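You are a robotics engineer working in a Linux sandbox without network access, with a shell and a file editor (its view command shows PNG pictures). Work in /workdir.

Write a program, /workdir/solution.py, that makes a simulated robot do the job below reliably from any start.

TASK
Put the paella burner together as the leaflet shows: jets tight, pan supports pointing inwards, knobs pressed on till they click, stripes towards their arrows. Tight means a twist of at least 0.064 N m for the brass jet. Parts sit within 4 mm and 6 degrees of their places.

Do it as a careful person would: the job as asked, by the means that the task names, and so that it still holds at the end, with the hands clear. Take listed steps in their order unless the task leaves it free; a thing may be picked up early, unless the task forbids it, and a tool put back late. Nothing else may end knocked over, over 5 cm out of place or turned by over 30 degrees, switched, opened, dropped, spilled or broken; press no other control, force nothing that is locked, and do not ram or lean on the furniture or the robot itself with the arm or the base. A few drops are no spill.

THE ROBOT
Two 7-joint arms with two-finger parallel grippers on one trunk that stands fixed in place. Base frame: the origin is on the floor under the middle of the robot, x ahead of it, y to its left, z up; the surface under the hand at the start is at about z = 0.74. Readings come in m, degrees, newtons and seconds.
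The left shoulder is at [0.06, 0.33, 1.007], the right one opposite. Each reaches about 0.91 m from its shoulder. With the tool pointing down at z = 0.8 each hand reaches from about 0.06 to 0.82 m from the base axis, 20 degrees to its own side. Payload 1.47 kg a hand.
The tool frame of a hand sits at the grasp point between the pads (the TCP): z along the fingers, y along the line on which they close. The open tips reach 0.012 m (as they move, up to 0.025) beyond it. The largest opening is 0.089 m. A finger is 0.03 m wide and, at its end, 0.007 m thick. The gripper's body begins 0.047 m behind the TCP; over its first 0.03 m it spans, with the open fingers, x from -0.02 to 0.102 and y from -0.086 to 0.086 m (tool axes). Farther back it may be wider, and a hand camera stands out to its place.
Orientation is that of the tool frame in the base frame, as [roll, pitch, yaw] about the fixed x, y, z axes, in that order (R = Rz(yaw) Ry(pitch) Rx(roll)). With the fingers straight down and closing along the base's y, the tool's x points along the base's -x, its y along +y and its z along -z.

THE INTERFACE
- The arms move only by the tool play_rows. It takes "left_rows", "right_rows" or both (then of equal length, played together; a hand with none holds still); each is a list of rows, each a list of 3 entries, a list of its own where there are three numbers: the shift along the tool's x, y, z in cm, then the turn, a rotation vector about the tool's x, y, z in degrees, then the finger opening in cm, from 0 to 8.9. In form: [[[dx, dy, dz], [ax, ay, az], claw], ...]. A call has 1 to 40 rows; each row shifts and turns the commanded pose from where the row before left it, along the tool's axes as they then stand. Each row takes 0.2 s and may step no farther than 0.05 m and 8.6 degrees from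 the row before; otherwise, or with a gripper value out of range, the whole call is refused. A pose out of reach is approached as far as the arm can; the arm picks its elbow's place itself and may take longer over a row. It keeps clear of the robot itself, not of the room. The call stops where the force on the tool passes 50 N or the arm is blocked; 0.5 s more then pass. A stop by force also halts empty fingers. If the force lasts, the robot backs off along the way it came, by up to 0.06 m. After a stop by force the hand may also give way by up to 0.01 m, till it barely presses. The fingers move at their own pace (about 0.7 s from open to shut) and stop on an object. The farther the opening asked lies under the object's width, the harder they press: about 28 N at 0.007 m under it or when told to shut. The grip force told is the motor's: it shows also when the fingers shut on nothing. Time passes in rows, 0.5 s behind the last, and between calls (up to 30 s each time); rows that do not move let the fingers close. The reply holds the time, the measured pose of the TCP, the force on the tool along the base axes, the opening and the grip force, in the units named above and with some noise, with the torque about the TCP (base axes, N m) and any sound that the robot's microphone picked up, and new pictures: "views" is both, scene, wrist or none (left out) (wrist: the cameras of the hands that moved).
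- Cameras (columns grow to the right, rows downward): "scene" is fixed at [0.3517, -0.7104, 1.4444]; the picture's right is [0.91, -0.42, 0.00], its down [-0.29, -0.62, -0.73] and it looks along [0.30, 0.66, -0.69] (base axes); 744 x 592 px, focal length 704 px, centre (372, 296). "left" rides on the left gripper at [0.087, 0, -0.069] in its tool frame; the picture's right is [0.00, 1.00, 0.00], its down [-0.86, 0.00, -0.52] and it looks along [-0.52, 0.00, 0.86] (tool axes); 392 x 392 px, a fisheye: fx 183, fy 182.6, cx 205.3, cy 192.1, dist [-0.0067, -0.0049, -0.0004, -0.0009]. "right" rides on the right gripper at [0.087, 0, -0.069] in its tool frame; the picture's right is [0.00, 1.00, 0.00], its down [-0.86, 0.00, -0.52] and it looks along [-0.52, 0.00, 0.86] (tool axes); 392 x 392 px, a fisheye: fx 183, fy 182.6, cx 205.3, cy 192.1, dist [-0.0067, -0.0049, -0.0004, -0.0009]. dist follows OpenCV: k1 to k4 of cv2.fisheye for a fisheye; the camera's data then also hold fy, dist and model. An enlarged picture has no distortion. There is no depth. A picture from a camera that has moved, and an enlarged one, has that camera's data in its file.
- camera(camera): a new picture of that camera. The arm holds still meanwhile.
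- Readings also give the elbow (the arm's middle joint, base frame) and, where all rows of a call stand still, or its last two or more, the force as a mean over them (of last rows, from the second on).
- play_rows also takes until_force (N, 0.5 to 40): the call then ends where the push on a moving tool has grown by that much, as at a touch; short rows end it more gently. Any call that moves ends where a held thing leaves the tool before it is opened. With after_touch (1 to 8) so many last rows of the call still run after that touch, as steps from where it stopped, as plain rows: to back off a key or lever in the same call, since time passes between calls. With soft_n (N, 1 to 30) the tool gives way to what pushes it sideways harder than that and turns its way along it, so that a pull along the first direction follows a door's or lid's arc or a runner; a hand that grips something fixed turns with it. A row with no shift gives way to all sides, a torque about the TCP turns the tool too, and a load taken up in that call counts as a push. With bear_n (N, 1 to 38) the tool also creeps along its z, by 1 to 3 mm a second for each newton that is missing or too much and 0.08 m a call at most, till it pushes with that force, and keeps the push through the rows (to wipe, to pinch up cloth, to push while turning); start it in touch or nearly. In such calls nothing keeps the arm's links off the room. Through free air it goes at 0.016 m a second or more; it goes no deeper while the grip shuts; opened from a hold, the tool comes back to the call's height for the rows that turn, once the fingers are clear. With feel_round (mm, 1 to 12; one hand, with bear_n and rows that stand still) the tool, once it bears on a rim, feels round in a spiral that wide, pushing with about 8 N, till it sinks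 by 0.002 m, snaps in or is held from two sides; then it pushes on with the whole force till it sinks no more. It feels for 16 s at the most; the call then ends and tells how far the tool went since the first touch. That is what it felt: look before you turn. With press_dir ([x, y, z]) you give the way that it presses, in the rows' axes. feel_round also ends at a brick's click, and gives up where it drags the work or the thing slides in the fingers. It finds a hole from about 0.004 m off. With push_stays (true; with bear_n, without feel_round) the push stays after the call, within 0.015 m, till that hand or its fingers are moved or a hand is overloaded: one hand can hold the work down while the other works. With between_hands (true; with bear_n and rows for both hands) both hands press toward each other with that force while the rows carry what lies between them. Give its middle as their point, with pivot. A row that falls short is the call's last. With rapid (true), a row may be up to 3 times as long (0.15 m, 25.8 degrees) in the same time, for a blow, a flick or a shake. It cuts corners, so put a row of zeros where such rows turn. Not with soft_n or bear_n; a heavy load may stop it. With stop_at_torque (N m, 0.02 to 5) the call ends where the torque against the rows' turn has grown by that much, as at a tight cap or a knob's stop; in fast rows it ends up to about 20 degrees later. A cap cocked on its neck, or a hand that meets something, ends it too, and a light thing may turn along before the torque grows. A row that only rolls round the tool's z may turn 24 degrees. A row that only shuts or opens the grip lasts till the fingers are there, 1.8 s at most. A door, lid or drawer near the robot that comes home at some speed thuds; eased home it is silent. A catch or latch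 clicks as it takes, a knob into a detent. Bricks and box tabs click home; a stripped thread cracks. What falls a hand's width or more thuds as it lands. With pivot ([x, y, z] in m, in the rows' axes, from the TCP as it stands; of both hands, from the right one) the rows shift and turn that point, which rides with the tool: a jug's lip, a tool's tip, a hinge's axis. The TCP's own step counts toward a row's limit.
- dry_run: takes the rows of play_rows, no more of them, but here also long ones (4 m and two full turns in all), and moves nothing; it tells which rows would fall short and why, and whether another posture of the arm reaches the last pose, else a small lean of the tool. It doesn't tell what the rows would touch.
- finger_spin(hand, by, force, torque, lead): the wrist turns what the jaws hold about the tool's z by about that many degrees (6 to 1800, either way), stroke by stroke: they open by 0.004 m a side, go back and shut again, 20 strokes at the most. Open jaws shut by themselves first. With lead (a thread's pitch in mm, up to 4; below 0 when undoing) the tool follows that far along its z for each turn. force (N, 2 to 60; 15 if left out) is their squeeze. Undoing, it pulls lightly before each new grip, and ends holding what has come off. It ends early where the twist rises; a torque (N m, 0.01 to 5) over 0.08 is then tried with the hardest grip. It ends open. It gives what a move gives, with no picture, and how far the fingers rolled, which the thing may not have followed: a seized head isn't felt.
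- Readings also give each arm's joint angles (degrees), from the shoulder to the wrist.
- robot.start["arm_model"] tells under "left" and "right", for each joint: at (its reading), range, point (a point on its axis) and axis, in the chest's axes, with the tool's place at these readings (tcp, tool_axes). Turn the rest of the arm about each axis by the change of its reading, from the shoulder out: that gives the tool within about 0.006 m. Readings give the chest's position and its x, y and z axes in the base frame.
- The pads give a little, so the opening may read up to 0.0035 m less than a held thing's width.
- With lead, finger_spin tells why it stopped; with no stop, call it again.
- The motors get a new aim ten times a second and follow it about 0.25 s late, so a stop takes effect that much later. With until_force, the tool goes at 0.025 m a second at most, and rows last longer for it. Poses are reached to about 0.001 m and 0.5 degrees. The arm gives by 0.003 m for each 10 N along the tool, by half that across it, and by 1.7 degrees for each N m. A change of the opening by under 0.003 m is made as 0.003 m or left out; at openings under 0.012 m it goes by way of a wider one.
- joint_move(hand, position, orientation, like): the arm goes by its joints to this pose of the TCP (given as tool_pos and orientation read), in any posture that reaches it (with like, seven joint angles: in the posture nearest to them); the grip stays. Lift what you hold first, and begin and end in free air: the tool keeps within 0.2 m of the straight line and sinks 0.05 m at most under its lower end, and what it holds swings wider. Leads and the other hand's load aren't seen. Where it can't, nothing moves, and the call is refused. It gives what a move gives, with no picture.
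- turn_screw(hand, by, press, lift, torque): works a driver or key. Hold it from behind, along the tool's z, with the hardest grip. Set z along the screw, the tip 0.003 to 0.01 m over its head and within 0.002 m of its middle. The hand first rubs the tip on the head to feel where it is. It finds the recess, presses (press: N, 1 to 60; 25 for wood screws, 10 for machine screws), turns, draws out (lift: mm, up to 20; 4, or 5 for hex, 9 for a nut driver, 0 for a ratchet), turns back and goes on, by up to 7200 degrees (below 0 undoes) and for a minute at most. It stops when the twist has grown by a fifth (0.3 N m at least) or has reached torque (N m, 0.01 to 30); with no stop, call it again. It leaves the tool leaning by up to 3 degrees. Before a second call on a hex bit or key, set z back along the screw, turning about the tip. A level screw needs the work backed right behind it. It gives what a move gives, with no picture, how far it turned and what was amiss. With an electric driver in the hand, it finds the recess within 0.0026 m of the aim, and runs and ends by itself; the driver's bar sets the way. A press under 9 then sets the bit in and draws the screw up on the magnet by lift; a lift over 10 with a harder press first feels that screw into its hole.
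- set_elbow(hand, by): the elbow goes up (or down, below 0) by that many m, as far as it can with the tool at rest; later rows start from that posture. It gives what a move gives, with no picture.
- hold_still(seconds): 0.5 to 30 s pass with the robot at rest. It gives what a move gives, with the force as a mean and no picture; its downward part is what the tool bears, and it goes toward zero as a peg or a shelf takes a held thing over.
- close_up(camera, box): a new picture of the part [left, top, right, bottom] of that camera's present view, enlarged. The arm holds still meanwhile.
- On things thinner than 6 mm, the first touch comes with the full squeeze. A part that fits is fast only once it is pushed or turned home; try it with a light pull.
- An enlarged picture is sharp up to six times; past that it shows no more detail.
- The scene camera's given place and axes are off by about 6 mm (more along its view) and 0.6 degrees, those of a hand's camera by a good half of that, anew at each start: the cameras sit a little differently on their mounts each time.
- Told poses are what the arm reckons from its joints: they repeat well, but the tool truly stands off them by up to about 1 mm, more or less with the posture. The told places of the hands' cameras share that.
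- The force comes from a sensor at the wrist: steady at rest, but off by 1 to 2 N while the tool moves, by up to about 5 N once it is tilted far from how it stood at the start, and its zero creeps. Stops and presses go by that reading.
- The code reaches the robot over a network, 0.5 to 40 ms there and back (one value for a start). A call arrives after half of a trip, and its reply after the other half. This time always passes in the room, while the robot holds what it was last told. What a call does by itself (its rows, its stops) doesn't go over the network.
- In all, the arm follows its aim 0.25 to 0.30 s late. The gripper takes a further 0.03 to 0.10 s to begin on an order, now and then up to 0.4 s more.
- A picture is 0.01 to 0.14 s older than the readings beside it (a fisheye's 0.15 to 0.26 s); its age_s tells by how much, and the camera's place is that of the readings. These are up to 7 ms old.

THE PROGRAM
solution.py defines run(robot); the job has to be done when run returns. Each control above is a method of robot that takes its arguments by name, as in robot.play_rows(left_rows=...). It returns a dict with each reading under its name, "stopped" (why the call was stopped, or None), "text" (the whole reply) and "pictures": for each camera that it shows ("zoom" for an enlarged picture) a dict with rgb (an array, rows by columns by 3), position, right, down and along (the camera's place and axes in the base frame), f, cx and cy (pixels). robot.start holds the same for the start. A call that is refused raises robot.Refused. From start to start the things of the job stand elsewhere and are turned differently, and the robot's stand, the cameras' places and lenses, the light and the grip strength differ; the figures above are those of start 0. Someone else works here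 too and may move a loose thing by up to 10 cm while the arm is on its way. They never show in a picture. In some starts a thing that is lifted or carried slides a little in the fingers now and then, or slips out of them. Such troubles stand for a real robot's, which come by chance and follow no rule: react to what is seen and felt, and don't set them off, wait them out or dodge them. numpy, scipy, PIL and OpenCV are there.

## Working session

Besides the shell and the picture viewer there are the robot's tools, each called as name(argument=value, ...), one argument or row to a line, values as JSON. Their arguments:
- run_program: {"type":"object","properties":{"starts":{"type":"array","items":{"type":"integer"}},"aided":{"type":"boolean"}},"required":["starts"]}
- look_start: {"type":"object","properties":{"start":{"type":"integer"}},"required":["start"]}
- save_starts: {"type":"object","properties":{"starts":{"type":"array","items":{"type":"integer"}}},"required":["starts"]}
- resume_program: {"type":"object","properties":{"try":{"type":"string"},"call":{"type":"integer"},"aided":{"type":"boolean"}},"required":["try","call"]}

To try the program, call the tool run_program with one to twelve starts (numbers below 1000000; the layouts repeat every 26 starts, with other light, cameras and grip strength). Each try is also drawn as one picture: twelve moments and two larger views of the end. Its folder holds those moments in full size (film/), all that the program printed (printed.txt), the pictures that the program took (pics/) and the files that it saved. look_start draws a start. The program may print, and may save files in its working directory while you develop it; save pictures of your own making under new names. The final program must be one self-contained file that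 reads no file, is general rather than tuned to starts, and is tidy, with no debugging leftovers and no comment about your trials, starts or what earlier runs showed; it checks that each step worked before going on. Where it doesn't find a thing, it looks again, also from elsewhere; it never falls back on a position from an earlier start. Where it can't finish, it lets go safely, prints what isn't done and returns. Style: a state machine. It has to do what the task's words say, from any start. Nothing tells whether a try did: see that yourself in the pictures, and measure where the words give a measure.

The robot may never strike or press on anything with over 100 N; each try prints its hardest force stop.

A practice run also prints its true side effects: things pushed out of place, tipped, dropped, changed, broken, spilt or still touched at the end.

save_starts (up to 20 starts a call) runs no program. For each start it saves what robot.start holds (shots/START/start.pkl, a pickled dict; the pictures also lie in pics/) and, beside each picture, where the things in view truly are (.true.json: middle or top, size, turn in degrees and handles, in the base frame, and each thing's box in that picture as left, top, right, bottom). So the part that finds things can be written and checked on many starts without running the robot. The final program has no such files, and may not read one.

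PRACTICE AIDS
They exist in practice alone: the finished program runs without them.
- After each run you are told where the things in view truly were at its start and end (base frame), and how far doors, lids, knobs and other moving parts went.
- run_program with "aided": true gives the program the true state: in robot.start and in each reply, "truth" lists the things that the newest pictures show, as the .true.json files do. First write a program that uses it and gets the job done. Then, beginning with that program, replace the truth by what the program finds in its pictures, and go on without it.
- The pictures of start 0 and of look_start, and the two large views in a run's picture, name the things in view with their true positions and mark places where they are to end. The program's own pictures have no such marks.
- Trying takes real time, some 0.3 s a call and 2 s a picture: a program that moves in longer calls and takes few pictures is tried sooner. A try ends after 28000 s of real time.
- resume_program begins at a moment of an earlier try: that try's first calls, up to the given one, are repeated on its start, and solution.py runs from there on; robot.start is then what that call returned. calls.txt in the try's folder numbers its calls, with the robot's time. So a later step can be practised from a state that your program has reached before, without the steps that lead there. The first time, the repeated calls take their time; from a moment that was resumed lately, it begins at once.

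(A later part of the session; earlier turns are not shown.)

```bash
cd /workdir && cat src/g_bench.py src/h_grasps.py
```

```text
# ----------------------------------------------------------------------------------------------
# What is known of the bench: where the stand, the boards and the parts are.
# ----------------------------------------------------------------------------------------------

# The leaflet's steps in their order: a kind of part and its seats on the stand.
STEPS = {
    "jet": STUDS,
    "collar": STUDS,
    "small ring": [shift(z=RING_BED)],
    "large ring": [shift(z=RING_BED)],
    "support": SOCKETS,
    "knob": [spindle @ shift(z=1.2) for spindle in SPINDLES],
}
PLAUSIBLE, LIKELY, SURE = 0.3, 0.4, 0.58


def lying(kind, frame):
    return kind in ROUND and frame[2, 2] < 0.9


def tidy(kind, frame):
    """Of the poses that are alike for a round part, the one with x up if it lies and z up if it stands."""
    if kind == "collar" and frame[2, 2] < -0.5:
        frame = frame @ shift(z=24.0) @ spin(EX, 180.0)
    return frame @ spin(EZ, heading(frame[2, :2])) if lying(kind, frame) else frame


class Part:
    def __init__(self, kind):
        self.kind, self.shape = kind, SHAPES[kind]
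        self.frame = None       # None while it is not known where the part is
        self.seat = None        # the number of its seat, once it is fitted
        self.sure = False       # whether it was seen there beyond doubt
        self.studied_by = []    # the arms that have had a close look at it there
        self.failed = []        # the grasps that did not take it from there

    def put(self, frame, sure=True):
        if frame is None or self.frame is None or np.linalg.norm(middle_of(self.shape, frame) - self.middle) > 10.0:
            self.studied_by, self.failed = [], []
        self.frame, self.seat, self.sure = frame, None, sure

    @property
    def middle(self):
        return middle_of(self.shape, self.frame)


class Bench:
    def __init__(self):
        self.stand, self.boards, self.leaflet = None, {}, None
        self.handled = False    # once parts have been handled, one may have fallen into the dish
        self.mistaken = []      # places where a closer look showed no part
        self.parts = [Part(kind) for kind, seats in STEPS.items() for _ in seats]

    def fixtures(self):
        bodies = [(SHAPES[kind], frame) for kind, frame in [("stand", self.stand), *self.boards.items()]]
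        return bodies + [(self.leaflet, np.eye(4))] * (self.leaflet is not None)

    def bodies(self, *without):
        return self.fixtures() + [(p.shape, p.frame) for p in self.parts if p.frame is not None and p not in without]

    def standing(self, *without):
        """The bodies that may hide a part; the flat ones under it cannot."""
        return [(HOLDER_BLOCKS if shape is SHAPES["rack"] else shape, frame) for shape, frame in self.bodies(*without)
                if shape is not SHAPES["board"]]

    def seat(self, kind, number):
        return self.stand @ STEPS[kind][number]

    def vacant(self, kind):
        taken = [part.seat for part in self.parts if part.kind == kind]
        return [number for number in range(len(STEPS[kind])) if number not in taken]

    def next_seat(self):
        """The first seat that is still to be filled, as (kind, number); or None."""
        return next(((kind, number) for kind in STEPS for number in self.vacant(kind)), None)

    def fit(self, part):
        """Note that a part has gone into the next seat."""
        kind, number = self.next_seat()
        part.frame, part.seat = self.seat(kind, number), number

    def fitted(self):
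        return [(part.shape, part.frame) for part in self.parts if part.seat is not None]

    def holders(self):
        return [self.boards["rack"] @ holder for holder in HOLDERS] if "rack" in self.boards else []

    def slots(self):
        """The places that hold a pan support upright."""
        return self.holders() + [self.stand @ socket for socket in SOCKETS]

    def loose(self):
        return [part for part in self.parts if part.frame is not None and part.seat is None]

    def missing(self):
        return [part for part in self.parts if part.frame is None]

    def floor(self, place):
        """The level of what a part at this place would rest on."""
        x, y, _ = apply(inverse(self.stand), place)
        if abs(x + 153) < 28 and abs(y) < 60:
            return TABLE_LEVEL + BLOCK_TOP
        if np.hypot(x, y) < 134:
            return TABLE_LEVEL + DISH_FLOOR
        on_board = any((np.abs(apply(inverse(board), place)[:2]) < (160, 135)).all() for board in self.boards.values())
        return TABLE_LEVEL + BOARD_THICKNESS * on_board

    def floors(self, place):
        return {self.floor(place + 10.0 * toward(angle)) for angle in range(0, 360, 90)}

    def rests(self, shape, frame):
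        """1 where a pose touches what is under it, less where it floats or sinks in."""
        corners = apply(frame, shape.corners[::1 + len(shape.corners) // 40])
        gap = min(point[2] - self.floor(point) for point in corners)
        return 1.0 if abs(gap) < 4.0 else 0.85 if gap > -14.0 else 0.6

    def near(self, place):
        """Whether a place is on the table, as near to the stand or a board as a part may have been moved."""
        beside = [(np.abs(apply(inverse(board), place)[:2]) < (370, 345)).all() for board in self.boards.values()]
        return place[0] > TABLE_EDGE and (any(beside) or np.linalg.norm(place - self.stand[:3, 3]) < 350)

    def move_stand(self, stand):
        self.stand = stand
        for part in self.parts:
            if part.seat is not None:
                part.frame = self.seat(part.kind, part.seat)

    # Reading pictures

    def read_boards(self, *sides):
        """Find the boards, from some overviews for each. A known one gives way only to a far better match."""
        for views in sides:
            kind, frame = find_board(views) or (None, None)
            for known, was in self.boards.items() if kind else ():
                if kind and (known == kind or np.linalg.norm((was - frame)[:2, 3]) < 250.0):
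                    old, new = (agreement(views, SHAPES[known], each, tolerance=1.0)[0] for each in (was, frame))
                    kind = kind if new > max(old + 0.15, 0.6) else None
            if kind:
                self.boards[kind] = frame

    def read_leaflet(self, views):
        self.leaflet = self.leaflet or find_leaflet(views, self.fixtures(), self.stand[0, 3] + 100.0)

    def read_parts(self, views):
        """Forget the loose parts that are seen not to be where they were, and look for all that are missing."""
        for part in self.parts:
            if part.frame is not None and part.seat is None:
                others = self.standing(part)
                frame = settle_on(views, part.kind, part.frame, others, WIDE_REACHES[2:])
                score = likeness(views, part.kind, frame, others)
                if score is not None and score < LIKELY:
                    part.put(None)
        self.read_rings(views)
        self.read_slots(views)
        for kind in reversed(RESTS):
            self.read_small(views, kind)

    def read_small(self, views, kind):
        wanted, others = [part for part in self.missing() if part.kind == kind], self.standing()
        covers = [body for body in others if body[0] is not SHAPES["stand"] or not self.handled]
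        patches = [(*blob, view) for view in views for blob in blobs(view, kind, covers)] if wanted else []
        found = []
        for match, most in ((match_small, 7 if kind == "support" else 14), (match_tumbled, 7)):
            tried = [*self.mistaken, *(middle_of(SHAPES[kind], frame) for score, frame in found if score > SURE)]
            most += len(found)
            for _, pixel, view in sorted(patches, key=lambda patch: -patch[0]):
                place = view.on_level(pixel, TABLE_LEVEL + 22.0)
                enough = len(found) >= most or sum(score > SURE for score, _ in found) >= len(wanted)
                if not enough and self.near(place) and all(np.linalg.norm((t - place)[:2]) > 15.0 for t in tried):
                    found.append(self.explain(views, kind, view, pixel, others, match))
                    tried += [middle_of(SHAPES[kind], found[-1][1])] * bool(found[-1][0] > LIKELY)
        for score, frame in sorted(found, key=lambda result: -result[0]):
            taken = [*self.mistaken, *(part.middle for part in self.parts if part.frame is not None)]
            vacant = all(np.linalg.norm(middle - middle_of(SHAPES[kind], frame)) > 15.0 for middle in taken)
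            if wanted and vacant and score > PLAUSIBLE:
                wanted.pop().put(frame, sure=score > SURE)

    def explain(self, views, kind, view, pixel, others, match):
        """The likeliest pose of a small part that shows at a pixel of one of the views: (likeness, pose)."""
        shape, floors = SHAPES[kind], self.floors(view.on_level(pixel, TABLE_LEVEL + 18.0))
        floors = floors if match is match_small else [min(floors)]
        frames = [frame for floor in floors for frame in match(views, kind, view, pixel, floor, others)]
        frames += [settle_on(views, kind, frame, others) for frame in frames if len(floors) > 1]
        if not frames:
            return 0.0, pose(view.on_level(pixel, TABLE_LEVEL))
        frame = max(frames, key=lambda frame: merit(views, kind, frame, others) * self.rests(shape, frame))
        whole = max(view.shows(apply(frame, shape.corners), border=12).mean() for view in views)
        return (likeness(views, kind, frame, others) or 0.0) * whole ** 2, tidy(kind, frame)

    def read_closely(self, views, part):
        """The likeliest pose of a part in close pictures of where it is thought to be: (likeness, pose)."""
        if not views:
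            return 0.0, part.frame
        kind, others = part.kind, self.standing(part)
        frames = [settle_on(views, kind, part.frame, others, WIDE_REACHES)]
        if kind in RING_RADIUS:
            hoop = refine(views, HOOPS[kind], frames[0], FULL_FREEDOM, others, WIDE_REACHES[2:])
            frames = [turn_ring(views, kind, hoop, others)]
        elif kind == "support":
            slots = [slot for slot in self.slots() if np.linalg.norm((slot - part.frame)[:3, 3]) < 45.0]
            frames += [refine(views, part.shape, slot @ spin(EZ, turn), SLOT_FREEDOM, others)
                       for slot in slots for turn in (0, 180)]

        def best():
            return max(frames, key=lambda frame: merit(views, kind, frame, others) * self.rests(part.shape, frame) ** 0.5)

        for match in (match_small, match_tumbled) if kind in RESTS else ():
            if match is match_small and kind in ROUND or (likeness(views, kind, best(), others) or 0.0) < 0.7:
                frames += [self.explain(views, kind, v, v.project(part.middle), others, match)[1] for v in views]
        if kind == "support" and best()[2, 2] < 0.9:
            turns = [shift(z=38.0) @ spin(axis, 180.0) @ shift(z=-38.0) for axis in (EX, EY, EZ)]
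            frames += [refine(views, part.shape, best() @ turn @ spin(EZ, roll), FULL_FREEDOM, others, WIDE_REACHES)
                       for turn in (shift(), *turns) for roll in (0, 90, -90)]
        if kind == "knob" and not stripe_ahead(views, best()):
            frames = [settle_on(views, kind, best() @ spin(EZ, 180.0), others)]
        return likeness(views, kind, best(), others) or 0.0, tidy(kind, best())

    def confirm(self, views, part):
        """Whether close pictures show a fitted part in its seat."""
        seat, others, shape = self.seat(part.kind, part.seat), self.standing(part), face(part.kind, part.frame)
        frame = refine(views, shape, seat, FULL_FREEDOM, others, WIDE_REACHES[1:])
        error = inverse(seat) @ frame
        angle = angle_between(error[:3, 2], EZ) if part.kind in ROUND else np.linalg.norm(rotation_vector(error[:3, :3]))
        offset = middle_of(shape, frame) - middle_of(shape, seat)
        return (agreement(views, shape, frame, others, 0.9)[0] > 0.5 and np.linalg.norm(offset) < 4.5 and angle < 6.5
                and (part.kind != "knob" or stripe_ahead(views, frame)))

    def read_rings(self, views):
        wanted = [part for part in self.missing() if part.kind in RING_RADIUS]
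        hoops = {part: find_hoop(views, part.kind, self.standing()) for part in wanted}
        hoops = {part: frame for part, frame in hoops.items() if frame is not None}
        for part, frame in hoops.items():
            others = self.standing() + [(p.shape, f) for p, f in hoops.items() if p is not part and p.frame is None]
            part.put(turn_ring(views, part.kind, frame, others))

    def read_slots(self, views):
        for slot in self.slots():
            wanted = [part for part in self.missing() if part.kind == "support"]
            taken = any(p.frame is not None and np.linalg.norm(p.frame[:3, 3] - slot[:3, 3]) < 12 for p in self.parts)
            for frame in (slot, slot @ spin(EZ, 180.0)) if wanted and not taken else ():
                others = self.standing()
                frame = refine(views, SHAPES["support"], frame, SLOT_FREEDOM, others, WIDE_REACHES[2:])
                if (likeness(views, "support", frame, others) or 0.0) > LIKELY:
                    wanted[0].put(frame)
                    break


# ----------------------------------------------------------------------------------------------
# The ways to hold each part.
# ----------------------------------------------------------------------------------------------

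FLOOR_GAP = 1.5         # how far the finger tips stay above what a part lies on


class Grasp(NamedTuple):
    frame: np.ndarray           # the tool's pose in the part's frame
    width: float
    fitting: bool = False       # whether it is exact enough to fit the part with
    cost: float = 0.0
    play: float = 9.0           # how much wider the fingers open to take the part or to let it go

    @property
    def opening(self):
        return round(self.width + self.play)

    @property
    def usual(self):
        """The others are only for getting a part out of a tight spot."""
        return self.fitting or self.cost < 0.3


def pinch(point, head, lean, width, rest=np.eye(4), **traits):
    """The grasp of a resting part that comes down to a point: with the pads' middle or, leaning, with a corner."""
    edge = PAD_HALF_WIDTH * np.clip(lean / 40.0, -1, 1)
    rise = (PAD_HALF_WIDTH - abs(edge)) * np.sin(np.radians(abs(lean)))
    tool = pointing_down(point + rise * EZ, head, lean) @ shift(x=edge, z=-tip_length(width))
    return Grasp(inverse(rest) @ tool, width, **traits)


def fan(point, head, leans, width, **traits):
    """Grasps at several leans either way, with the camera on either side."""
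    return [pinch(point, head + side, lean, width, **traits)
            for side in (0, 180) for lean in sorted({*leans, *(-lean for lean in leans)})]


def all_round(point, closing, width, depth, cost):
    """Grasps from all sides that close along one axis, with the finger tips so far beyond a point."""
    frame = pose(point, swing(EY, closing))
    return [Grasp(frame @ spin(EY, angle) @ spin(EZ, side) @ shift(z=depth - tip_length(width)), width, cost=cost)
            for angle in range(0, 360, 15) for side in (0, 180)]


def under(rest, point, gap=FLOOR_GAP):
    """The place just over the floor under a point of a resting part."""
    return apply(rest, point) * (1, 1, 0) + gap * EZ


def round_the_middle(grasp):
    """Whether the pads reach well past the axis of a round part, along enough of its length."""
    x, _, z = apply(inverse(grasp.frame), np.outer(np.arange(0.5, 20.0), EZ)).T
    return np.sum((np.abs(x) < PAD_HALF_WIDTH) & (z < tip_length(grasp.width) - 4.5)) >= 6


def round_grasps(kind, width, length, tucks):
    """From above, slantwise to stand the part up, and across or end to end to move it as it lies."""
    rest, is_collar, shallow = RESTS[kind][1], kind == "collar", width / 2 - 5.5
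    grasps = [pinch((0, 0, 6), 0, lean, width, fitting=is_collar or lean == 0) for lean in (0, 15, -15, 30)]
    for higher, tuck in itertools.product((0.0, 2.0, 4.0), tucks):
        corner = under(rest, EZ * (FLOOR_GAP + 2 * PAD_HALF_WIDTH * np.sin(np.radians(tuck))), FLOOR_GAP + higher)
        grasps += [pinch(corner, 0, 90 - tuck, width, rest, fitting=is_collar and not higher, cost=0.2 * higher)]
    grasps += fan(under(rest, 12 * EZ), 0, (0, 15, 30), width, rest=rest)
    for end, skew, lean in itertools.product(np.arange(-17.5, 14, 3.5), (0, -9, 9, -18, 18), (0, 8, 16)):
        point = under(rest, (12 + end) * EZ, max(shallow - 0.3 * lean, FLOOR_GAP))
        grasps += filter(round_the_middle, fan(point, skew, [lean], width, rest=rest, play=7.0 + 0.35 * abs(skew),
                                               cost=0.4 + 0.03 * abs(end) + 0.08 * abs(skew)))
    for aside in (-9, 0, 9):
        grasps += fan(under(rest, (0, aside, length / 2), shallow), 90, (0, 12), length, rest=rest, cost=0.6)
    grasps += fan(under(rest, EZ * length / 2), 90, (30, 45), length, rest=rest, cost=0.8)
    for roll, height in itertools.product((0, -14, 14, -28, 28), (6, 12, 18)):
        grasps += all_round(height * EZ, toward(90 + roll), width, 5.0, cost=0.8 + 0.04 * abs(roll))
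    return grasps


def ring_grasps(radius):
    """By the block, or by the tube just to move the ring. Far from the heavy block it tips in the fingers."""
    grasps = fan((-radius, 0, 3), 90, (0, 12, 24), 23.6, fitting=True)
    bow = PAD_HALF_WIDTH ** 2 / (2 * (radius - 9.0))
    for rest, angle in itertools.product((shift(), UPSIDE_DOWN), range(-135, 136, 45)):
        point = apply(rest, (radius - bow / 2) * toward(angle)) * (1, 1, 0) + apply(rest, 9 * EZ) - 6 * EZ
        grasps += fan(point, heading(point) + 90, (0, 20), 18.0 + bow, rest=rest,
                      cost=0.25 + (radius / 92 * (135 - abs(angle)) / 60) ** 2)
    return grasps


def support_grasps():
    """By the faces or end to end, slantwise to stand up one that lies, and any way to free a fallen one."""
    *flat, back = RESTS["support"]
    grasps = fan((-4, 0, 46), 0, (0, 15, 30, 42), 9.4, fitting=True)
    grasps += [Grasp(pointing_down((-24, 0, 70), head, lean) @ shift(z=12 - tip_length(63.2)), 63.2, True, 0.1)
               for head in (90, -90) for lean in (0, 15, -15, 30, -30, 42)]
    for rest in flat:
        grasps += fan(under(rest, 38 * EZ), 90, (0, 20), 15.4, rest=rest)
        grasps += [pinch(under(rest, (-24, 0, 67)), heading(-side * rest[:3, 2]), side * lean, 63.2, rest,
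                         fitting=True, cost=0.3) for side, lean in ((1, 45), (1, 56), (-1, 36))]
    grasps += [pinch(under(back, (0, 0, 58)), heading(-side * back[:3, 2]), side * lean, 9.4, back,
                     fitting=True, cost=0.2) for side, lean in ((1, 45), (1, 56), (-1, 36))]
    grasps += fan(under(back, 48 * EZ), 0, (0, 20), 9.4, rest=back)
    for point in ((0, 0, 28), (0, 0, 50), (-8, 0, 64), (-30, 0, 70)):
        grasps += all_round(point, EY, 9.4, 6.0, cost=0.5)
    for point, closing, width in (((0, 0, 22), EX, 15.4), ((0, 0, 36), EX, 15.4), ((-33, 0, 68), EZ, 14.2)):
        grasps += all_round(point, closing, width, 2.5, cost=0.7)
    return grasps


def knob_grasps():
    """By the ridge, or by the rim just to move the knob or to right it."""
    grasps = fan((0, 0, 11), 0, (0, 15, 30), 9.6, fitting=True)
    grasps += [pinch((0, 0, 2), head, lean, 30.0, cost=0.25) for head in range(0, 360, 20) for lean in (0, 15)]
    for rest in RESTS["knob"][1:]:
        grasps += fan(under(rest, 6 * EZ), 90, (0, 20, 38, 48, 58), 30.0, rest=rest, cost=0.25)
    for point, closing, width in ((5 * EZ, EX, 30.0), (5 * EZ, EY, 30.0), (17 * EZ, EY, 9.6)):
        grasps += all_round(point, closing, width, 5.0, cost=0.7)
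    return grasps


def passes(kind, grasp):
    """Whether the open hand gets to a grasp without meeting the part itself."""
    points = apply(inverse(grasp.frame), part_skin(kind))
    return gripper_shape(grasp.opening, True).gap(np.vstack([points + back * EZ for back in (0, 20, 40)]), 2.0) > 0.5


GRASPS = {kind: [grasp for grasp in grasps if passes(kind, grasp)] for kind, grasps in {
    "jet": round_grasps("jet", 15.6, 33.6, tucks=(32,)),
    "collar": round_grasps("collar", 24.0, 24.0, tucks=(32, 42)),
    **{kind: ring_grasps(radius) for kind, radius in RING_RADIUS.items()},
    "support": support_grasps(),
    "knob": knob_grasps(),
}.items()}
```

```bash
cd /workdir && cat src/i_planning.py
```

```text
# ----------------------------------------------------------------------------------------------
# Planning: which arm takes a part how, and where it sets it down on the way to its seat.
# ----------------------------------------------------------------------------------------------

@functools.lru_cache(maxsize=None)
def gripper_skin(opening):
    """The fingers, and all the rest of the hand, as points in the tool frame."""
    hulls = gripper_shape(opening, camera=True).hulls
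    wrist = Shape().lathe([(45, -300), (45, -150)]).hulls
    return skin([h for h in hulls if h[:, 2].max() > 0], 5.0), skin([h for h in hulls if h[:, 2].max() <= 0] + wrist, 14.0)


class Terrain:
    """The heights of some bodies over the table, in cells of a millimetre."""

    CORNER, SIZE = np.array([280, -760]), np.array([840, 1640])

    def __init__(self, bodies):
        self.layers = {0: np.full(self.SIZE, TABLE_LEVEL, np.float32)}
        for shape, frame in bodies:
            frame = shift(*-self.CORNER) @ frame
            for (planes, _, _), corners in zip(shape.pieces, shape.hulls):
                self.add(planes @ inverse(frame), apply(frame, corners))

    def add(self, planes, corners):
        low, high = (np.clip(end[:2], 0, self.SIZE).astype(int) for end in (corners.min(0), corners.max(0) + 2))
        cells = self.layers[0][low[0]:high[0], low[1]:high[1]]
        if cells.size:
            outline = cv2.convexHull(((corners[:, :2] - low)[:, ::-1] * 16).astype(np.int32))
            inside = cv2.fillConvexPoly(np.zeros(cells.shape, np.uint8), outline, 1, shift=4) > 0
            x, y = np.ogrid[low[0]:high[0], low[1]:high[1]]
            top = np.min([-(a * x + b * y + d) / c for a, b, c, d in planes if c > 0.2], 0)
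            cells[inside] = np.maximum(cells, np.minimum(top, corners[:, 2].max()))[inside]

    def depth(self, frames, points, margin=0):
        """For many poses of some points, how far they sink into what is within `margin` of them sideways."""
        if margin not in self.layers:
            self.layers[margin] = cv2.dilate(self.layers[0], cv2.getStructuringElement(cv2.MORPH_ELLIPSE, (2 * margin + 1,) * 2))
        depths = [np.zeros(0)]
        for first in range(0, len(frames), 500):
            x, y, z = (frames[first:first + 500, :3] @ np.c_[points, np.ones(len(points))].T).transpose(1, 0, 2)
            row, column = ((v - c + 0.5).astype(int).clip(0, s - 1) for v, c, s in zip((x, y), self.CORNER, self.SIZE))
            depths.append((self.layers[margin][row, column] - z).max(1))
        return np.concatenate(depths)

    def crowding(self, tools, opening):
        """The cost of coming down to each tool pose: infinite where the hand would hit something."""
        (fingers, hand), costs = gripper_skin(opening), np.zeros(len(tools))
        for cost, (near_fingers, near_hand, above_hand) in ((np.inf, (2, 4, 1)), (0.6, (4, 8, 4)), (0.2, (8, 16, 8))):
            free = np.flatnonzero(costs == 0)
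            costs[free[self.depth(tools[free], fingers, near_fingers) > 0.5]] = cost
            free = np.flatnonzero(costs == 0)
            costs[free[self.depth(tools[free], hand, near_hand) > -above_hand]] = cost
        return costs


def alike(kind, frame):
    """All the poses that are one and the same for a part."""
    if lying(kind, frame):
        return [frame] + [frame @ shift(z=24.0) @ spin(EX, 180.0)] * (kind == "collar")
    return [frame @ spin(EZ, angle) for angle in range(0, 360, 15 if kind in ROUND else 360)]


class Move(NamedTuple):
    """One part taken by one arm from `source` to `target` or, where that is None, to the other hand."""
    cost: float
    part: Part
    arm: Arm
    grasp: Grasp
    source: np.ndarray
    target: np.ndarray
    fits: bool          # whether the target is the part's seat, and no stop on the way


class Planner:
    """Finds the cheapest chain of picks for one part, on the bench as it is but for the `ignored` parts."""

    def __init__(self, bench, arms, part, ignored=()):
        self.bench, self.arms, self.part, self.kind = bench, arms, part, part.kind
        self.terrain = Terrain(bench.bodies(part, *ignored))
        self.loose = Terrain([(p.shape, p.frame) for p in bench.loose() if p is not part and p not in ignored])

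    def uncovered(self, frame, margin=0):
        """Whether the part would have no loose part over it or in its way."""
        return self.loose.depth(frame[None], part_skin(self.kind), margin)[0] < (5.0 if margin else 10.0)

    def stops(self):
        """The poses in which the part can be set down for a while, with the cost of each."""
        bench, stops = self.bench, []
        if self.kind == "support":
            turns = (0, 180) if bench.next_seat()[0] == "support" else (180,)
            frames = [bench.seat("support", n) @ spin(EZ, turn) for n in bench.vacant("support") for turn in turns]
            stops += [(frame, 0.1) for frame in frames if self.uncovered(frame, 3)]
        spots = [board @ shift(x, y, BOARD_THICKNESS) for board in bench.boards.values()
                 for x in range(-135, 136, 45) for y in range(-110, 111, 44)]
        spots += [bench.stand @ shift(x, y, DISH_FLOOR) for x in range(-90, 91, 30) for y in range(-90, 91, 30)
                  if np.hypot(x, y) < 105 and self.kind in ("jet", "collar", "knob")]
        spots += [shift(*p.frame[:2, 3], bench.floor(p.middle)) for p in bench.loose() if p.kind in RING_RADIUS]
        for rest in RESTS.get(self.kind, [shift()]):
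            turns = [0] if self.kind in ROUND and not lying(self.kind, rest) else range(0, 360, 30)
            frames = np.array([spot @ spin(EZ, turn) @ rest for spot in spots for turn in turns])
            frames = frames[self.terrain.depth(frames, part_skin(self.kind), 6) < 1.0]
            stops += [(frame, 3.0 * (self.kind == "support")) for frame in frames if self.steady(frame)]
        return stops

    def steady(self, frame):
        """Whether enough of what is under the part holds it up."""
        middle = middle_of(SHAPES[self.kind], frame)
        level = self.bench.floor(middle)
        feet = [middle + RING_RADIUS.get(self.kind, 20.0) * toward(angle) for angle in range(0, 360, 45)]
        return sum(self.bench.floor(foot) >= level for foot in feet) >= (5 if self.kind in RING_RADIUS else 8)

    def costs(self, frames, grasps):
        """The cost of each arm and grasp at each of some poses, and a look-up of the pose alike that gives it."""
        groups = [alike(self.kind, frame) for frame in frames]
        flat = np.array([frame for group in groups for frame in group])
        table = np.zeros((len(flat), len(self.arms), len(grasps)))
        for n, grasp in enumerate(grasps):
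            tools = flat @ grasp.frame
            table[:, :, n] = np.stack([arm.effort(tools) for arm in self.arms], 1) + grasp.cost / 2
            some = np.isfinite(table[:, :, n]).any(1)
            table[some, :, n] += self.terrain.crowding(tools[some], grasp.opening)[:, None]
        tables = np.split(table, np.cumsum([len(group) for group in groups])[:-1])
        return np.array([t.min(0) for t in tables]), lambda place, a, g: groups[place][tables[place][:, a, g].argmin()]

    def openings(self):
        """The ways to take the part from where it is, as (cost, arm, grasp, pose of the part)."""
        ways = []
        for usual in (True, False) if self.uncovered(self.part.frame) else ():
            grasps = [g for g in GRASPS[self.kind] if g.usual == usual and not any(g is f for f in self.part.failed)]
            if grasps and (self.kind in RING_RADIUS or not any(way[0] < 0.8 for way in ways)):
                (costs,), source = self.costs([self.part.frame], grasps)
                found = [(costs[a, g], self.arms[a], grasps[g], source(0, a, g)) for a, g in np.argwhere(costs < np.inf)]
                ways += sorted(found, key=lambda way: way[0])[:None if usual else 20]
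        return ways

    def route(self, ways, goals, fitting):
        """The first move, in one of the ways to take the part, towards the cheapest (pose, cost) goal; or None."""
        if not ways or not goals:
            return None
        usual = [grasp for grasp in GRASPS[self.kind] if grasp.usual]
        grasps = usual + [way[2] for way in ways if not any(way[2] is grasp for grasp in usual)]
        indices = [(self.arms.index(arm), [g is grasp for g in grasps].index(True)) for _, arm, grasp, _ in ways]
        ends, end_pose = self.costs([frame for frame, _ in goals], grasps)
        ends += np.array([cost for _, cost in goals])[:, None, None]
        ends[:, :, [fitting and not grasp.fitting for grasp in grasps]] = np.inf
        onward = direct = ends.min(0)
        roundabout = np.isfinite(direct).any() and min(way[0] + direct[i] for way, i in zip(ways, indices)) > 1.2
        stops = self.stops() if roundabout else []
        if stops:
            table, stop_pose = self.costs([frame for frame, _ in stops], grasps)
            retake = table[:, :, :len(usual)] + np.array([1.0 + cost for _, cost in stops])[:, None, None]
            for _ in range(4):
                by_stop = table + (retake + onward[:, :len(usual)]).min((1, 2))[:, None, None]
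                onward = np.minimum(direct, by_stop.min(0))
        (cost, arm, grasp, source), (a, g) = min(zip(ways, indices), key=lambda pair: pair[0][0] + onward[pair[1]])
        if np.isinf(onward[a, g]):
            return None
        last = direct[a, g] <= onward[a, g]
        target = end_pose(ends[:, a, g].argmin(), a, g) if last else stop_pose(by_stop[:, a, g].argmin(), a, g)
        return Move(cost + onward[a, g], self.part, arm, grasp, source, target, last and fitting)

    def to_seat(self, number):
        """The first move towards a seat. A ring that is upside down or a knob that lies is first righted."""
        seat, ways = self.bench.seat(self.kind, number), self.openings()
        if self.kind in RING_RADIUS and self.part.frame[2, 2] < 0:
            block = -RING_RADIUS[self.kind] * EX
            moves = [Move(cost, self.part, arm, grasp, source, None, False) for cost, arm, grasp, source in ways
                     if grasp.frame[2, 2] > 0.99 and np.linalg.norm((grasp.frame[:3, 3] - block)[:2]) > 55.0]
            return min(moves, key=lambda move: move.cost, default=None)
        if ways and self.kind == "knob" and self.part.frame[2, 2] < 0.6:
            spots = [frame for frame, _ in self.stops() if frame[2, 2] > 0.9]
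            return self.route(ways, [(spot @ shift(z=11.0) @ spin(EX, tilt), 1.0) for spot in spots for tilt in (-30, 30)], False)
        return self.route(ways, [(seat, 0.0)] * self.uncovered(seat, 2).item(), True)

    def from_hand(self, arm, frame):
        """The move that takes a ring by its block out of the other hand, with the camera to the front."""
        square = [grasp for grasp in GRASPS[self.kind] if grasp.fitting and grasp.frame[2, 2] < -0.99]
        grasp = max(square, key=lambda grasp: (frame @ grasp.frame)[0, 0])
        return self.route([(0.0, arm, grasp, frame)], [(self.bench.seat(self.kind, 0), 0.0)], True)

    def aside(self, places):
        """The first move that takes the part well away from some places."""
        ways, goals = self.openings(), []
        for frame, cost in self.stops() if ways else ():
            points = apply(frame, SHAPES[self.kind].corners[::8])
            apart = min([300.0, *(np.linalg.norm((points - place)[:, :2], axis=1).min() for place in places)])
            goals += [(frame, cost + 60.0 / apart)] if apart > 60.0 else []
        return self.route(ways, goals, False)


def next_move(bench, arms):
    """The move that best serves the next seat: of a part for it, or else of one that is in its way. Or None."""
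    kind, number = bench.next_seat()
    parts = [part for part in bench.loose() if part.kind == kind]
    moves, tried = [move for move in (Planner(bench, arms, part).to_seat(number) for part in parts) if move], []
    for count in (1, 2, 3):
        for part in parts if not moves else ():
            places = [part.middle, middle_of(part.shape, bench.seat(kind, number))]
            apart = lambda other: min(np.linalg.norm((other.middle - place)[:2]) for place in places)
            near = [p for p in sorted(bench.loose(), key=apart) if p is not part and apart(p) < 190.0][:5]
            for blockers in itertools.combinations(near, count):
                if not any(enough <= {part, *blockers} for enough in tried):
                    freed = Planner(bench, arms, part, blockers).to_seat(number)
                    asides = [Planner(bench, arms, blocker).aside(places) for blocker in blockers] if freed else []
                    moves += [move._replace(cost=move.cost + freed.cost) for move in asides if move]
                    tried += [{part, *blockers}] * bool(freed)
    return min(moves, key=lambda move: move.cost, default=None)
```

```bash
cd /workdir && cat src/j_assembly.py
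```

```text
# ----------------------------------------------------------------------------------------------
# The state machine.
# ----------------------------------------------------------------------------------------------

# How high over its seat a part is when it first meets it.
ENTRY = {"jet": 11.0, "collar": 34.0, "small ring": 10.0, "large ring": 10.0, "support": 24.0, "knob": 7.3}
NEARLY_DOWN = 4.3
FOOT_SWING = 4.0        # held by its faces, a support may sag unseen; each new try allows for so much more of that
JET_LEAD, JET_TORQUES = 1.0, (0.10, 0.12)
KNOB_FORCES = (14.0, 22.0, 30.0, 38.0)
MEETING_PLACE = (540.0, 0.0, TABLE_LEVEL + 350.0)
SURVEY_OFFSETS = ((0, 0), (70, -50), (-50, 90), (120, 120), (20, -120))
MOST_PICKS, MOST_SETBACKS, MOST_FAILED_GRASPS = 60, 30, 4


class Assembly:
    """Each state is a method that does one step, checks it and returns the state to go on with."""

    def __init__(self, robot):
        self.robot, self.bench = robot, Bench()
        self.arms = [Arm(robot, "left"), Arm(robot, "right")]
        self.stand_known = False
        self.move = None        # the move under way
        self.goal = None        # its target, as the arm sees it from near by
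        self.part = None        # the part to look at
        self.lost_at = None     # where a missing part was last
        self.picks = self.setbacks = self.surveys = self.tries = 0

    def run(self):
        state = self.locate_stand
        while state and self.setbacks < MOST_SETBACKS + 5:
            try:
                state = state()
            except Exception as trouble:
                print(f"Setback: {trouble}.")
                self.setbacks += 1
                state = self.recover
        undone = [f"{len(self.bench.vacant(kind))} x {kind}" for kind in STEPS if self.bench.vacant(kind)]
        print("Not fitted: " + ", ".join(undone) + "." if undone else "The burner is put together.")

    def other(self, arm):
        return self.arms[arm is self.arms[0]]

    def use(self, arm):
        """An arm, with the other one out of its way."""
        self.other(arm).park()
        return arm

    def nearest_arm(self, x, y):
        return min(self.arms, key=lambda arm: np.linalg.norm(arm.shoulder[:2] - (x, y)))

    def overview(self, x, y):
        return self.use(self.nearest_arm(x, y)).overview(x, y)

    def close_views(self, arm, part):
        return self.use(arm).study(part.shape, part.frame, self.bench.standing(part))

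    # States that get to know the bench

    def locate_stand(self):
        for arm in reversed(self.arms):
            arm.park()
        for x, y in ((600, 50), (700, 200), (700, -150), (520, 300), (520, -300)):
            stand = find_stand(self.overview(x, y))
            if stand is not None:
                self.bench.move_stand(stand)
                return self.calibrate
        print("The burner stand is nowhere to be seen.")
        return self.finish

    def calibrate(self):
        """Learn from the stand how each camera sits on its hand, and how the arms' reckonings differ."""
        for arm in self.arms:
            views = []
            for side_angle, x, distance in ((-115, -105, 190), (-40, -70, 220), (20, -110, 160), (115, -105, 190)):
                point = apply(self.bench.stand, (x, 0, 25))
                tool = arm.viewpoint(point, side_angle, distance)
                views += [] if tool is None else [self.use(arm).look_from(tool, point, 85.0)]
            for view in views:
                view.blockers += self.bench.fitted()
            stand, correction = calibrate(views, SHAPES["stand"], self.bench.stand)
            if agreement(views, SHAPES["stand"], stand)[0] < 0.4:
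                raise Setback("the close pictures do not match the stand")
            arm.mount = arm.mount @ correction
            if arm is self.arms[0]:
                self.bench.move_stand(stand)
            else:
                arm.bias += (self.bench.stand - stand)[:3, 3]
        self.stand_known = True
        return self.survey

    def survey(self):
        """Look over the whole bench, from other places each time, and afresh if that gets nowhere."""
        if self.surveys == len(SURVEY_OFFSETS):
            return self.finish
        (x, y), views = self.bench.stand[:2, 3] + SURVEY_OFFSETS[self.surveys], []
        self.surveys += 1
        for part in self.bench.loose() if self.surveys == 3 else ():
            part.put(None)
        for side in (-1, 0, 1):
            views += [self.overview(x + ahead, y + 325 * side) for ahead in (-80, 50)]
        self.bench.read_boards(views[:2], views[-2:])
        self.bench.read_leaflet(views)
        self.bench.read_parts(views)
        return self.survey if self.bench.missing() and self.surveys == 1 else self.choose

    def search(self):
        """Look round the place where a part was last and, if it is not there, all over the bench."""
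        (x, y, _), self.lost_at = self.lost_at, None
        self.bench.read_parts([self.overview(x + dx, y + dy) for dx, dy in ((40, 50), (-50, -50))])
        return self.survey if self.bench.missing() else self.choose

    def choose(self):
        if self.picks == MOST_PICKS:
            return self.finish
        if self.bench.next_seat() is None:
            return self.final_check
        kind, self.move = self.bench.next_seat()[0], next_move(self.bench, self.arms)
        unstudied = [part for part in self.bench.loose() if part.kind == kind and not part.studied_by]
        if unstudied and (self.move is None or self.move.part.kind != kind):
            self.part, self.move = unstudied[0], None
            return self.study
        if self.move is None:
            return self.survey
        self.part = self.move.part
        return self.pick if self.move.arm in self.part.studied_by else self.study

    def study(self):
        """Have a close look at a part before it is taken."""
        part = self.part
        arm = self.move.arm if self.move else self.nearest_arm(*part.middle[:2])
        score, frame = self.bench.read_closely(self.close_views(arm, part), part)
        if score > PLAUSIBLE and np.linalg.norm(middle_of(part.shape, frame) - part.middle) > 20.0:
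            part.put(frame, part.sure)
            score, frame = self.bench.read_closely(self.close_views(arm, part), part)
        if score > (SURE if self.surveys < 3 else LIKELY) and len(part.failed) < MOST_FAILED_GRASPS:
            part.put(frame)
            part.studied_by.append(arm)
            return self.choose
        self.bench.mistaken.append(part.middle)
        self.lost_at = part.middle if part.sure else None
        part.put(None)
        return self.choose if self.lost_at is None else self.search

    # States that move a part

    def pick(self):
        arm, part, grasp = self.use(self.move.arm), self.move.part, self.move.grasp
        goal = self.move.source @ grasp.frame
        self.picks, self.tries, part.studied_by = self.picks + 1, 0, []
        part.failed.append(grasp)
        arm.travel(above(goal, 60.0), grasp.opening)
        arm.lower(goal, entry=20.0)
        arm.take(part, grasp, goal)
        if arm.feel_to(above(arm.tool, 35.0), force=9.0):
            raise Setback(f"the {part.kind} does not come free")
        self.surveys, self.bench.mistaken, self.bench.handled = 0, [], True
        return self.hand_over if self.move.target is None else self.carry

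    def hand_over(self):
        """Turn a ring over: one hand lets it hang on edge, and the other takes it from the far side."""
        giver, taker, part, held = self.move.arm, self.other(self.move.arm), self.move.part, self.move.grasp
        tools = [pose(MEETING_PLACE, join_turn(-90.0 * giver.sign * EX, head)) for head in (0.0, 180.0)]
        giver.travel(min(tools, key=lambda tool: (tool @ giver.load[0][1])[2, 3]))
        giver.settle()
        if self.measure_hold() < 0.25:
            raise Setback(f"the {part.kind} has turned in the fingers")
        move = Planner(self.bench, self.arms, part).from_hand(taker, giver.tool @ giver.load[0][1])
        if move is None:
            raise Setback(f"the {taker.side} hand has no way to take over the {part.kind}")
        goal = move.source @ move.grasp.frame
        try:
            taker.travel(goal @ shift(z=-70.0), move.grasp.opening)
            taker.settle()
            taker.feel_to(goal)
            taker.take(part, move.grasp, goal)
            self.move = move._replace(source=move.target)
        finally:
            free, grasp = (giver, held) if taker.load else (taker, move.grasp)
            free.let_go(grasp.opening)
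            free.move(free.leg(free.tool, free.tool @ shift(z=-80.0), 20.0))
            free.park()
        return self.carry

    def carry(self):
        """Bring the part over its target, and see where the stand is and how the part sits in the fingers."""
        arm, self.goal = self.move.arm, self.move.target
        tool = self.goal @ inverse(arm.load[0][1])
        on_stand = np.linalg.norm((self.goal - self.bench.stand)[:2, 3]) < 170.0
        arm.travel(tool)
        if on_stand:
            arm.feel_to(above(tool, 64.0))
        arm.settle()
        if on_stand:
            self.goal = self.measure_stand() @ inverse(self.bench.stand) @ self.goal
        self.measure_hold()
        if self.move.part.kind == "support" and abs(self.move.grasp.frame[1, 1]) > 0.9:
            self.goal = self.goal @ shift(x=-FOOT_SWING * self.tries)
        return self.place

    def place(self):
        arm, kind, fits = self.move.arm, self.move.part.kind, self.move.fits
        slotted = fits or kind == "support" and self.goal[2, 2] > 0.9
        if not self.bring_down(self.goal, ENTRY[kind] * slotted):
            arm.ease()
            self.tries += 1
            if slotted and self.tries < 3:
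                return self.carry
            raise Setback(f"the {kind} does not go down to its place")
        if fits and kind == "knob":
            return self.press
        self.release()
        return self.choose if not fits else self.tighten if kind == "jet" else self.inspect

    def tighten(self):
        """Screw the jet down till the twist is well over what counts as tight, and try that once more."""
        arm = self.move.arm
        arm.move([pose((*self.goal[:2, 3], arm.tool[2, 3]), arm.tool[:3, :3])])
        if not all(any(arm.screw(JET_LEAD, torque) for _ in range(4)) for torque in JET_TORQUES):
            raise Setback("the jet does not get tight")
        self.bench.fit(self.move.part)
        return self.choose

    def press(self):
        if not any(self.move.arm.bear(force) for force in KNOB_FORCES):
            raise Setback("the knob did not click")
        self.release()
        self.bench.fit(self.move.part)
        return self.choose

    def inspect(self):
        self.bench.fit(self.move.part)
        self.check_seat(self.move.part, self.move.arm)
        return self.choose

    # States that put things right, and the end

    def recover(self):
        """Put back what is held, open the hands, and go on from what is to be seen."""
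        for arm in self.arms:
            if arm.dropped():
                arm.load, self.lost_at = [], arm.tool[:3, 3]
                self.move.part.put(None)
            elif arm.load:
                self.put_back()
            elif arm.opening == 0.0:
                arm.let_go(self.move.grasp.opening)
            arm.rise()
        if self.setbacks >= MOST_SETBACKS:
            return self.finish
        return self.locate_stand if not self.stand_known else self.choose if self.lost_at is None else self.search

    def final_check(self):
        """Look once more at the parts on top, since fitting one may have disturbed another."""
        arm = self.nearest_arm(*self.bench.stand[:2, 3])
        views = [self.use(arm).overview(*apply(self.bench.stand, (-25, 0, 0))[:2])]
        for part in self.bench.parts:
            if part.kind in ("support", "knob") and not self.bench.confirm(views, part):
                self.check_seat(part, arm)
        return self.finish

    def finish(self):
        for arm in self.arms:
            arm.park()
        return None

    # What the states share

    def measure_stand(self):
        """The stand's pose as the arm sees it from where it hovers."""
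        shape, others = SHAPES["stand"], self.bench.standing(self.move.part)[1:]
        views = [self.move.arm.look(apply(self.goal, self.move.grasp.frame[:3, 3] * (1, 1, 0)) + 15.0 * EZ, 70.0)]
        seen = refine(views, shape, self.bench.stand, STAND_FREEDOM, others)
        self.stand_known = agreement(views, shape, seen, others)[0] > 0.35
        if not self.stand_known:
            raise Setback("the stand is not where it was")
        return seen

    def measure_hold(self):
        """See how the part sits in the fingers, and tell how well the picture bears that out."""
        arm, part = self.move.arm, self.move.part
        frame = arm.tool @ arm.load[0][1]
        views = [arm.look(middle_of(part.shape, frame), min(part.shape.reach + 12.0, 80.0), past_load=False)]
        frame = find_held(views, part.kind, frame, arm.tool)
        arm.load = [(part.shape, inverse(arm.tool) @ frame)]
        return agreement(views, part.shape, frame, tolerance=1.0)[0]

    def bring_down(self, target, entry):
        """Lower the held part to a pose, and feel it in from the `entry` height on. True if it got there."""
        arm = self.move.arm
        goal, enough = target @ inverse(arm.load[0][1]), max(NEARLY_DOWN, entry / 2) if entry else 12.0
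        arm.lower(goal, entry, beyond=8.0, force=6.0 if self.move.part.kind in RING_RADIUS else 3.0)
        for least, options in ((NEARLY_DOWN, {}), (enough, {"feel_round": 4.0}), (NEARLY_DOWN, {})):
            if entry and least < arm.tool[2, 3] - goal[2, 3] < entry + 8.0:
                arm.bear(6.0, **options)
        return arm.tool[2, 3] - goal[2, 3] <= enough

    def release(self):
        arm, part = self.move.arm, self.move.part
        part.put(tidy(part.kind, arm.tool @ arm.load[0][1]))
        arm.let_go(self.move.grasp.opening)

    def put_back(self):
        """Set the held part down where it came from or, if that has failed, right under the hand."""
        arm, source = self.move.arm, self.move.source
        self.move = self.move._replace(source=None)
        if source is None:
            arm.feel_to(shift(z=TABLE_LEVEL - arm.tool[2, 3]) @ arm.tool, force=5.0)
        else:
            tool = source @ inverse(arm.load[0][1])
            if not arm.is_at(shift(z=(arm.tool - tool)[2, 3]) @ tool, 12.0, 6.0):
                arm.travel(tool)
            self.bring_down(source, ENTRY["support"] * (self.move.part.kind == "support" and source[2, 2] > 0.9))
        self.release()

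    def check_seat(self, part, arm):
        """Make sure that a fitted part is in its seat, with a second look by the other arm if need be."""
        if not any(self.bench.confirm(self.close_views(each, part), part) for each in (arm, self.other(arm))):
            part.put(part.frame)
            raise Setback(f"the {part.kind} is not seen to sit in its seat")


def run(robot):
    Assembly(robot).run()
```

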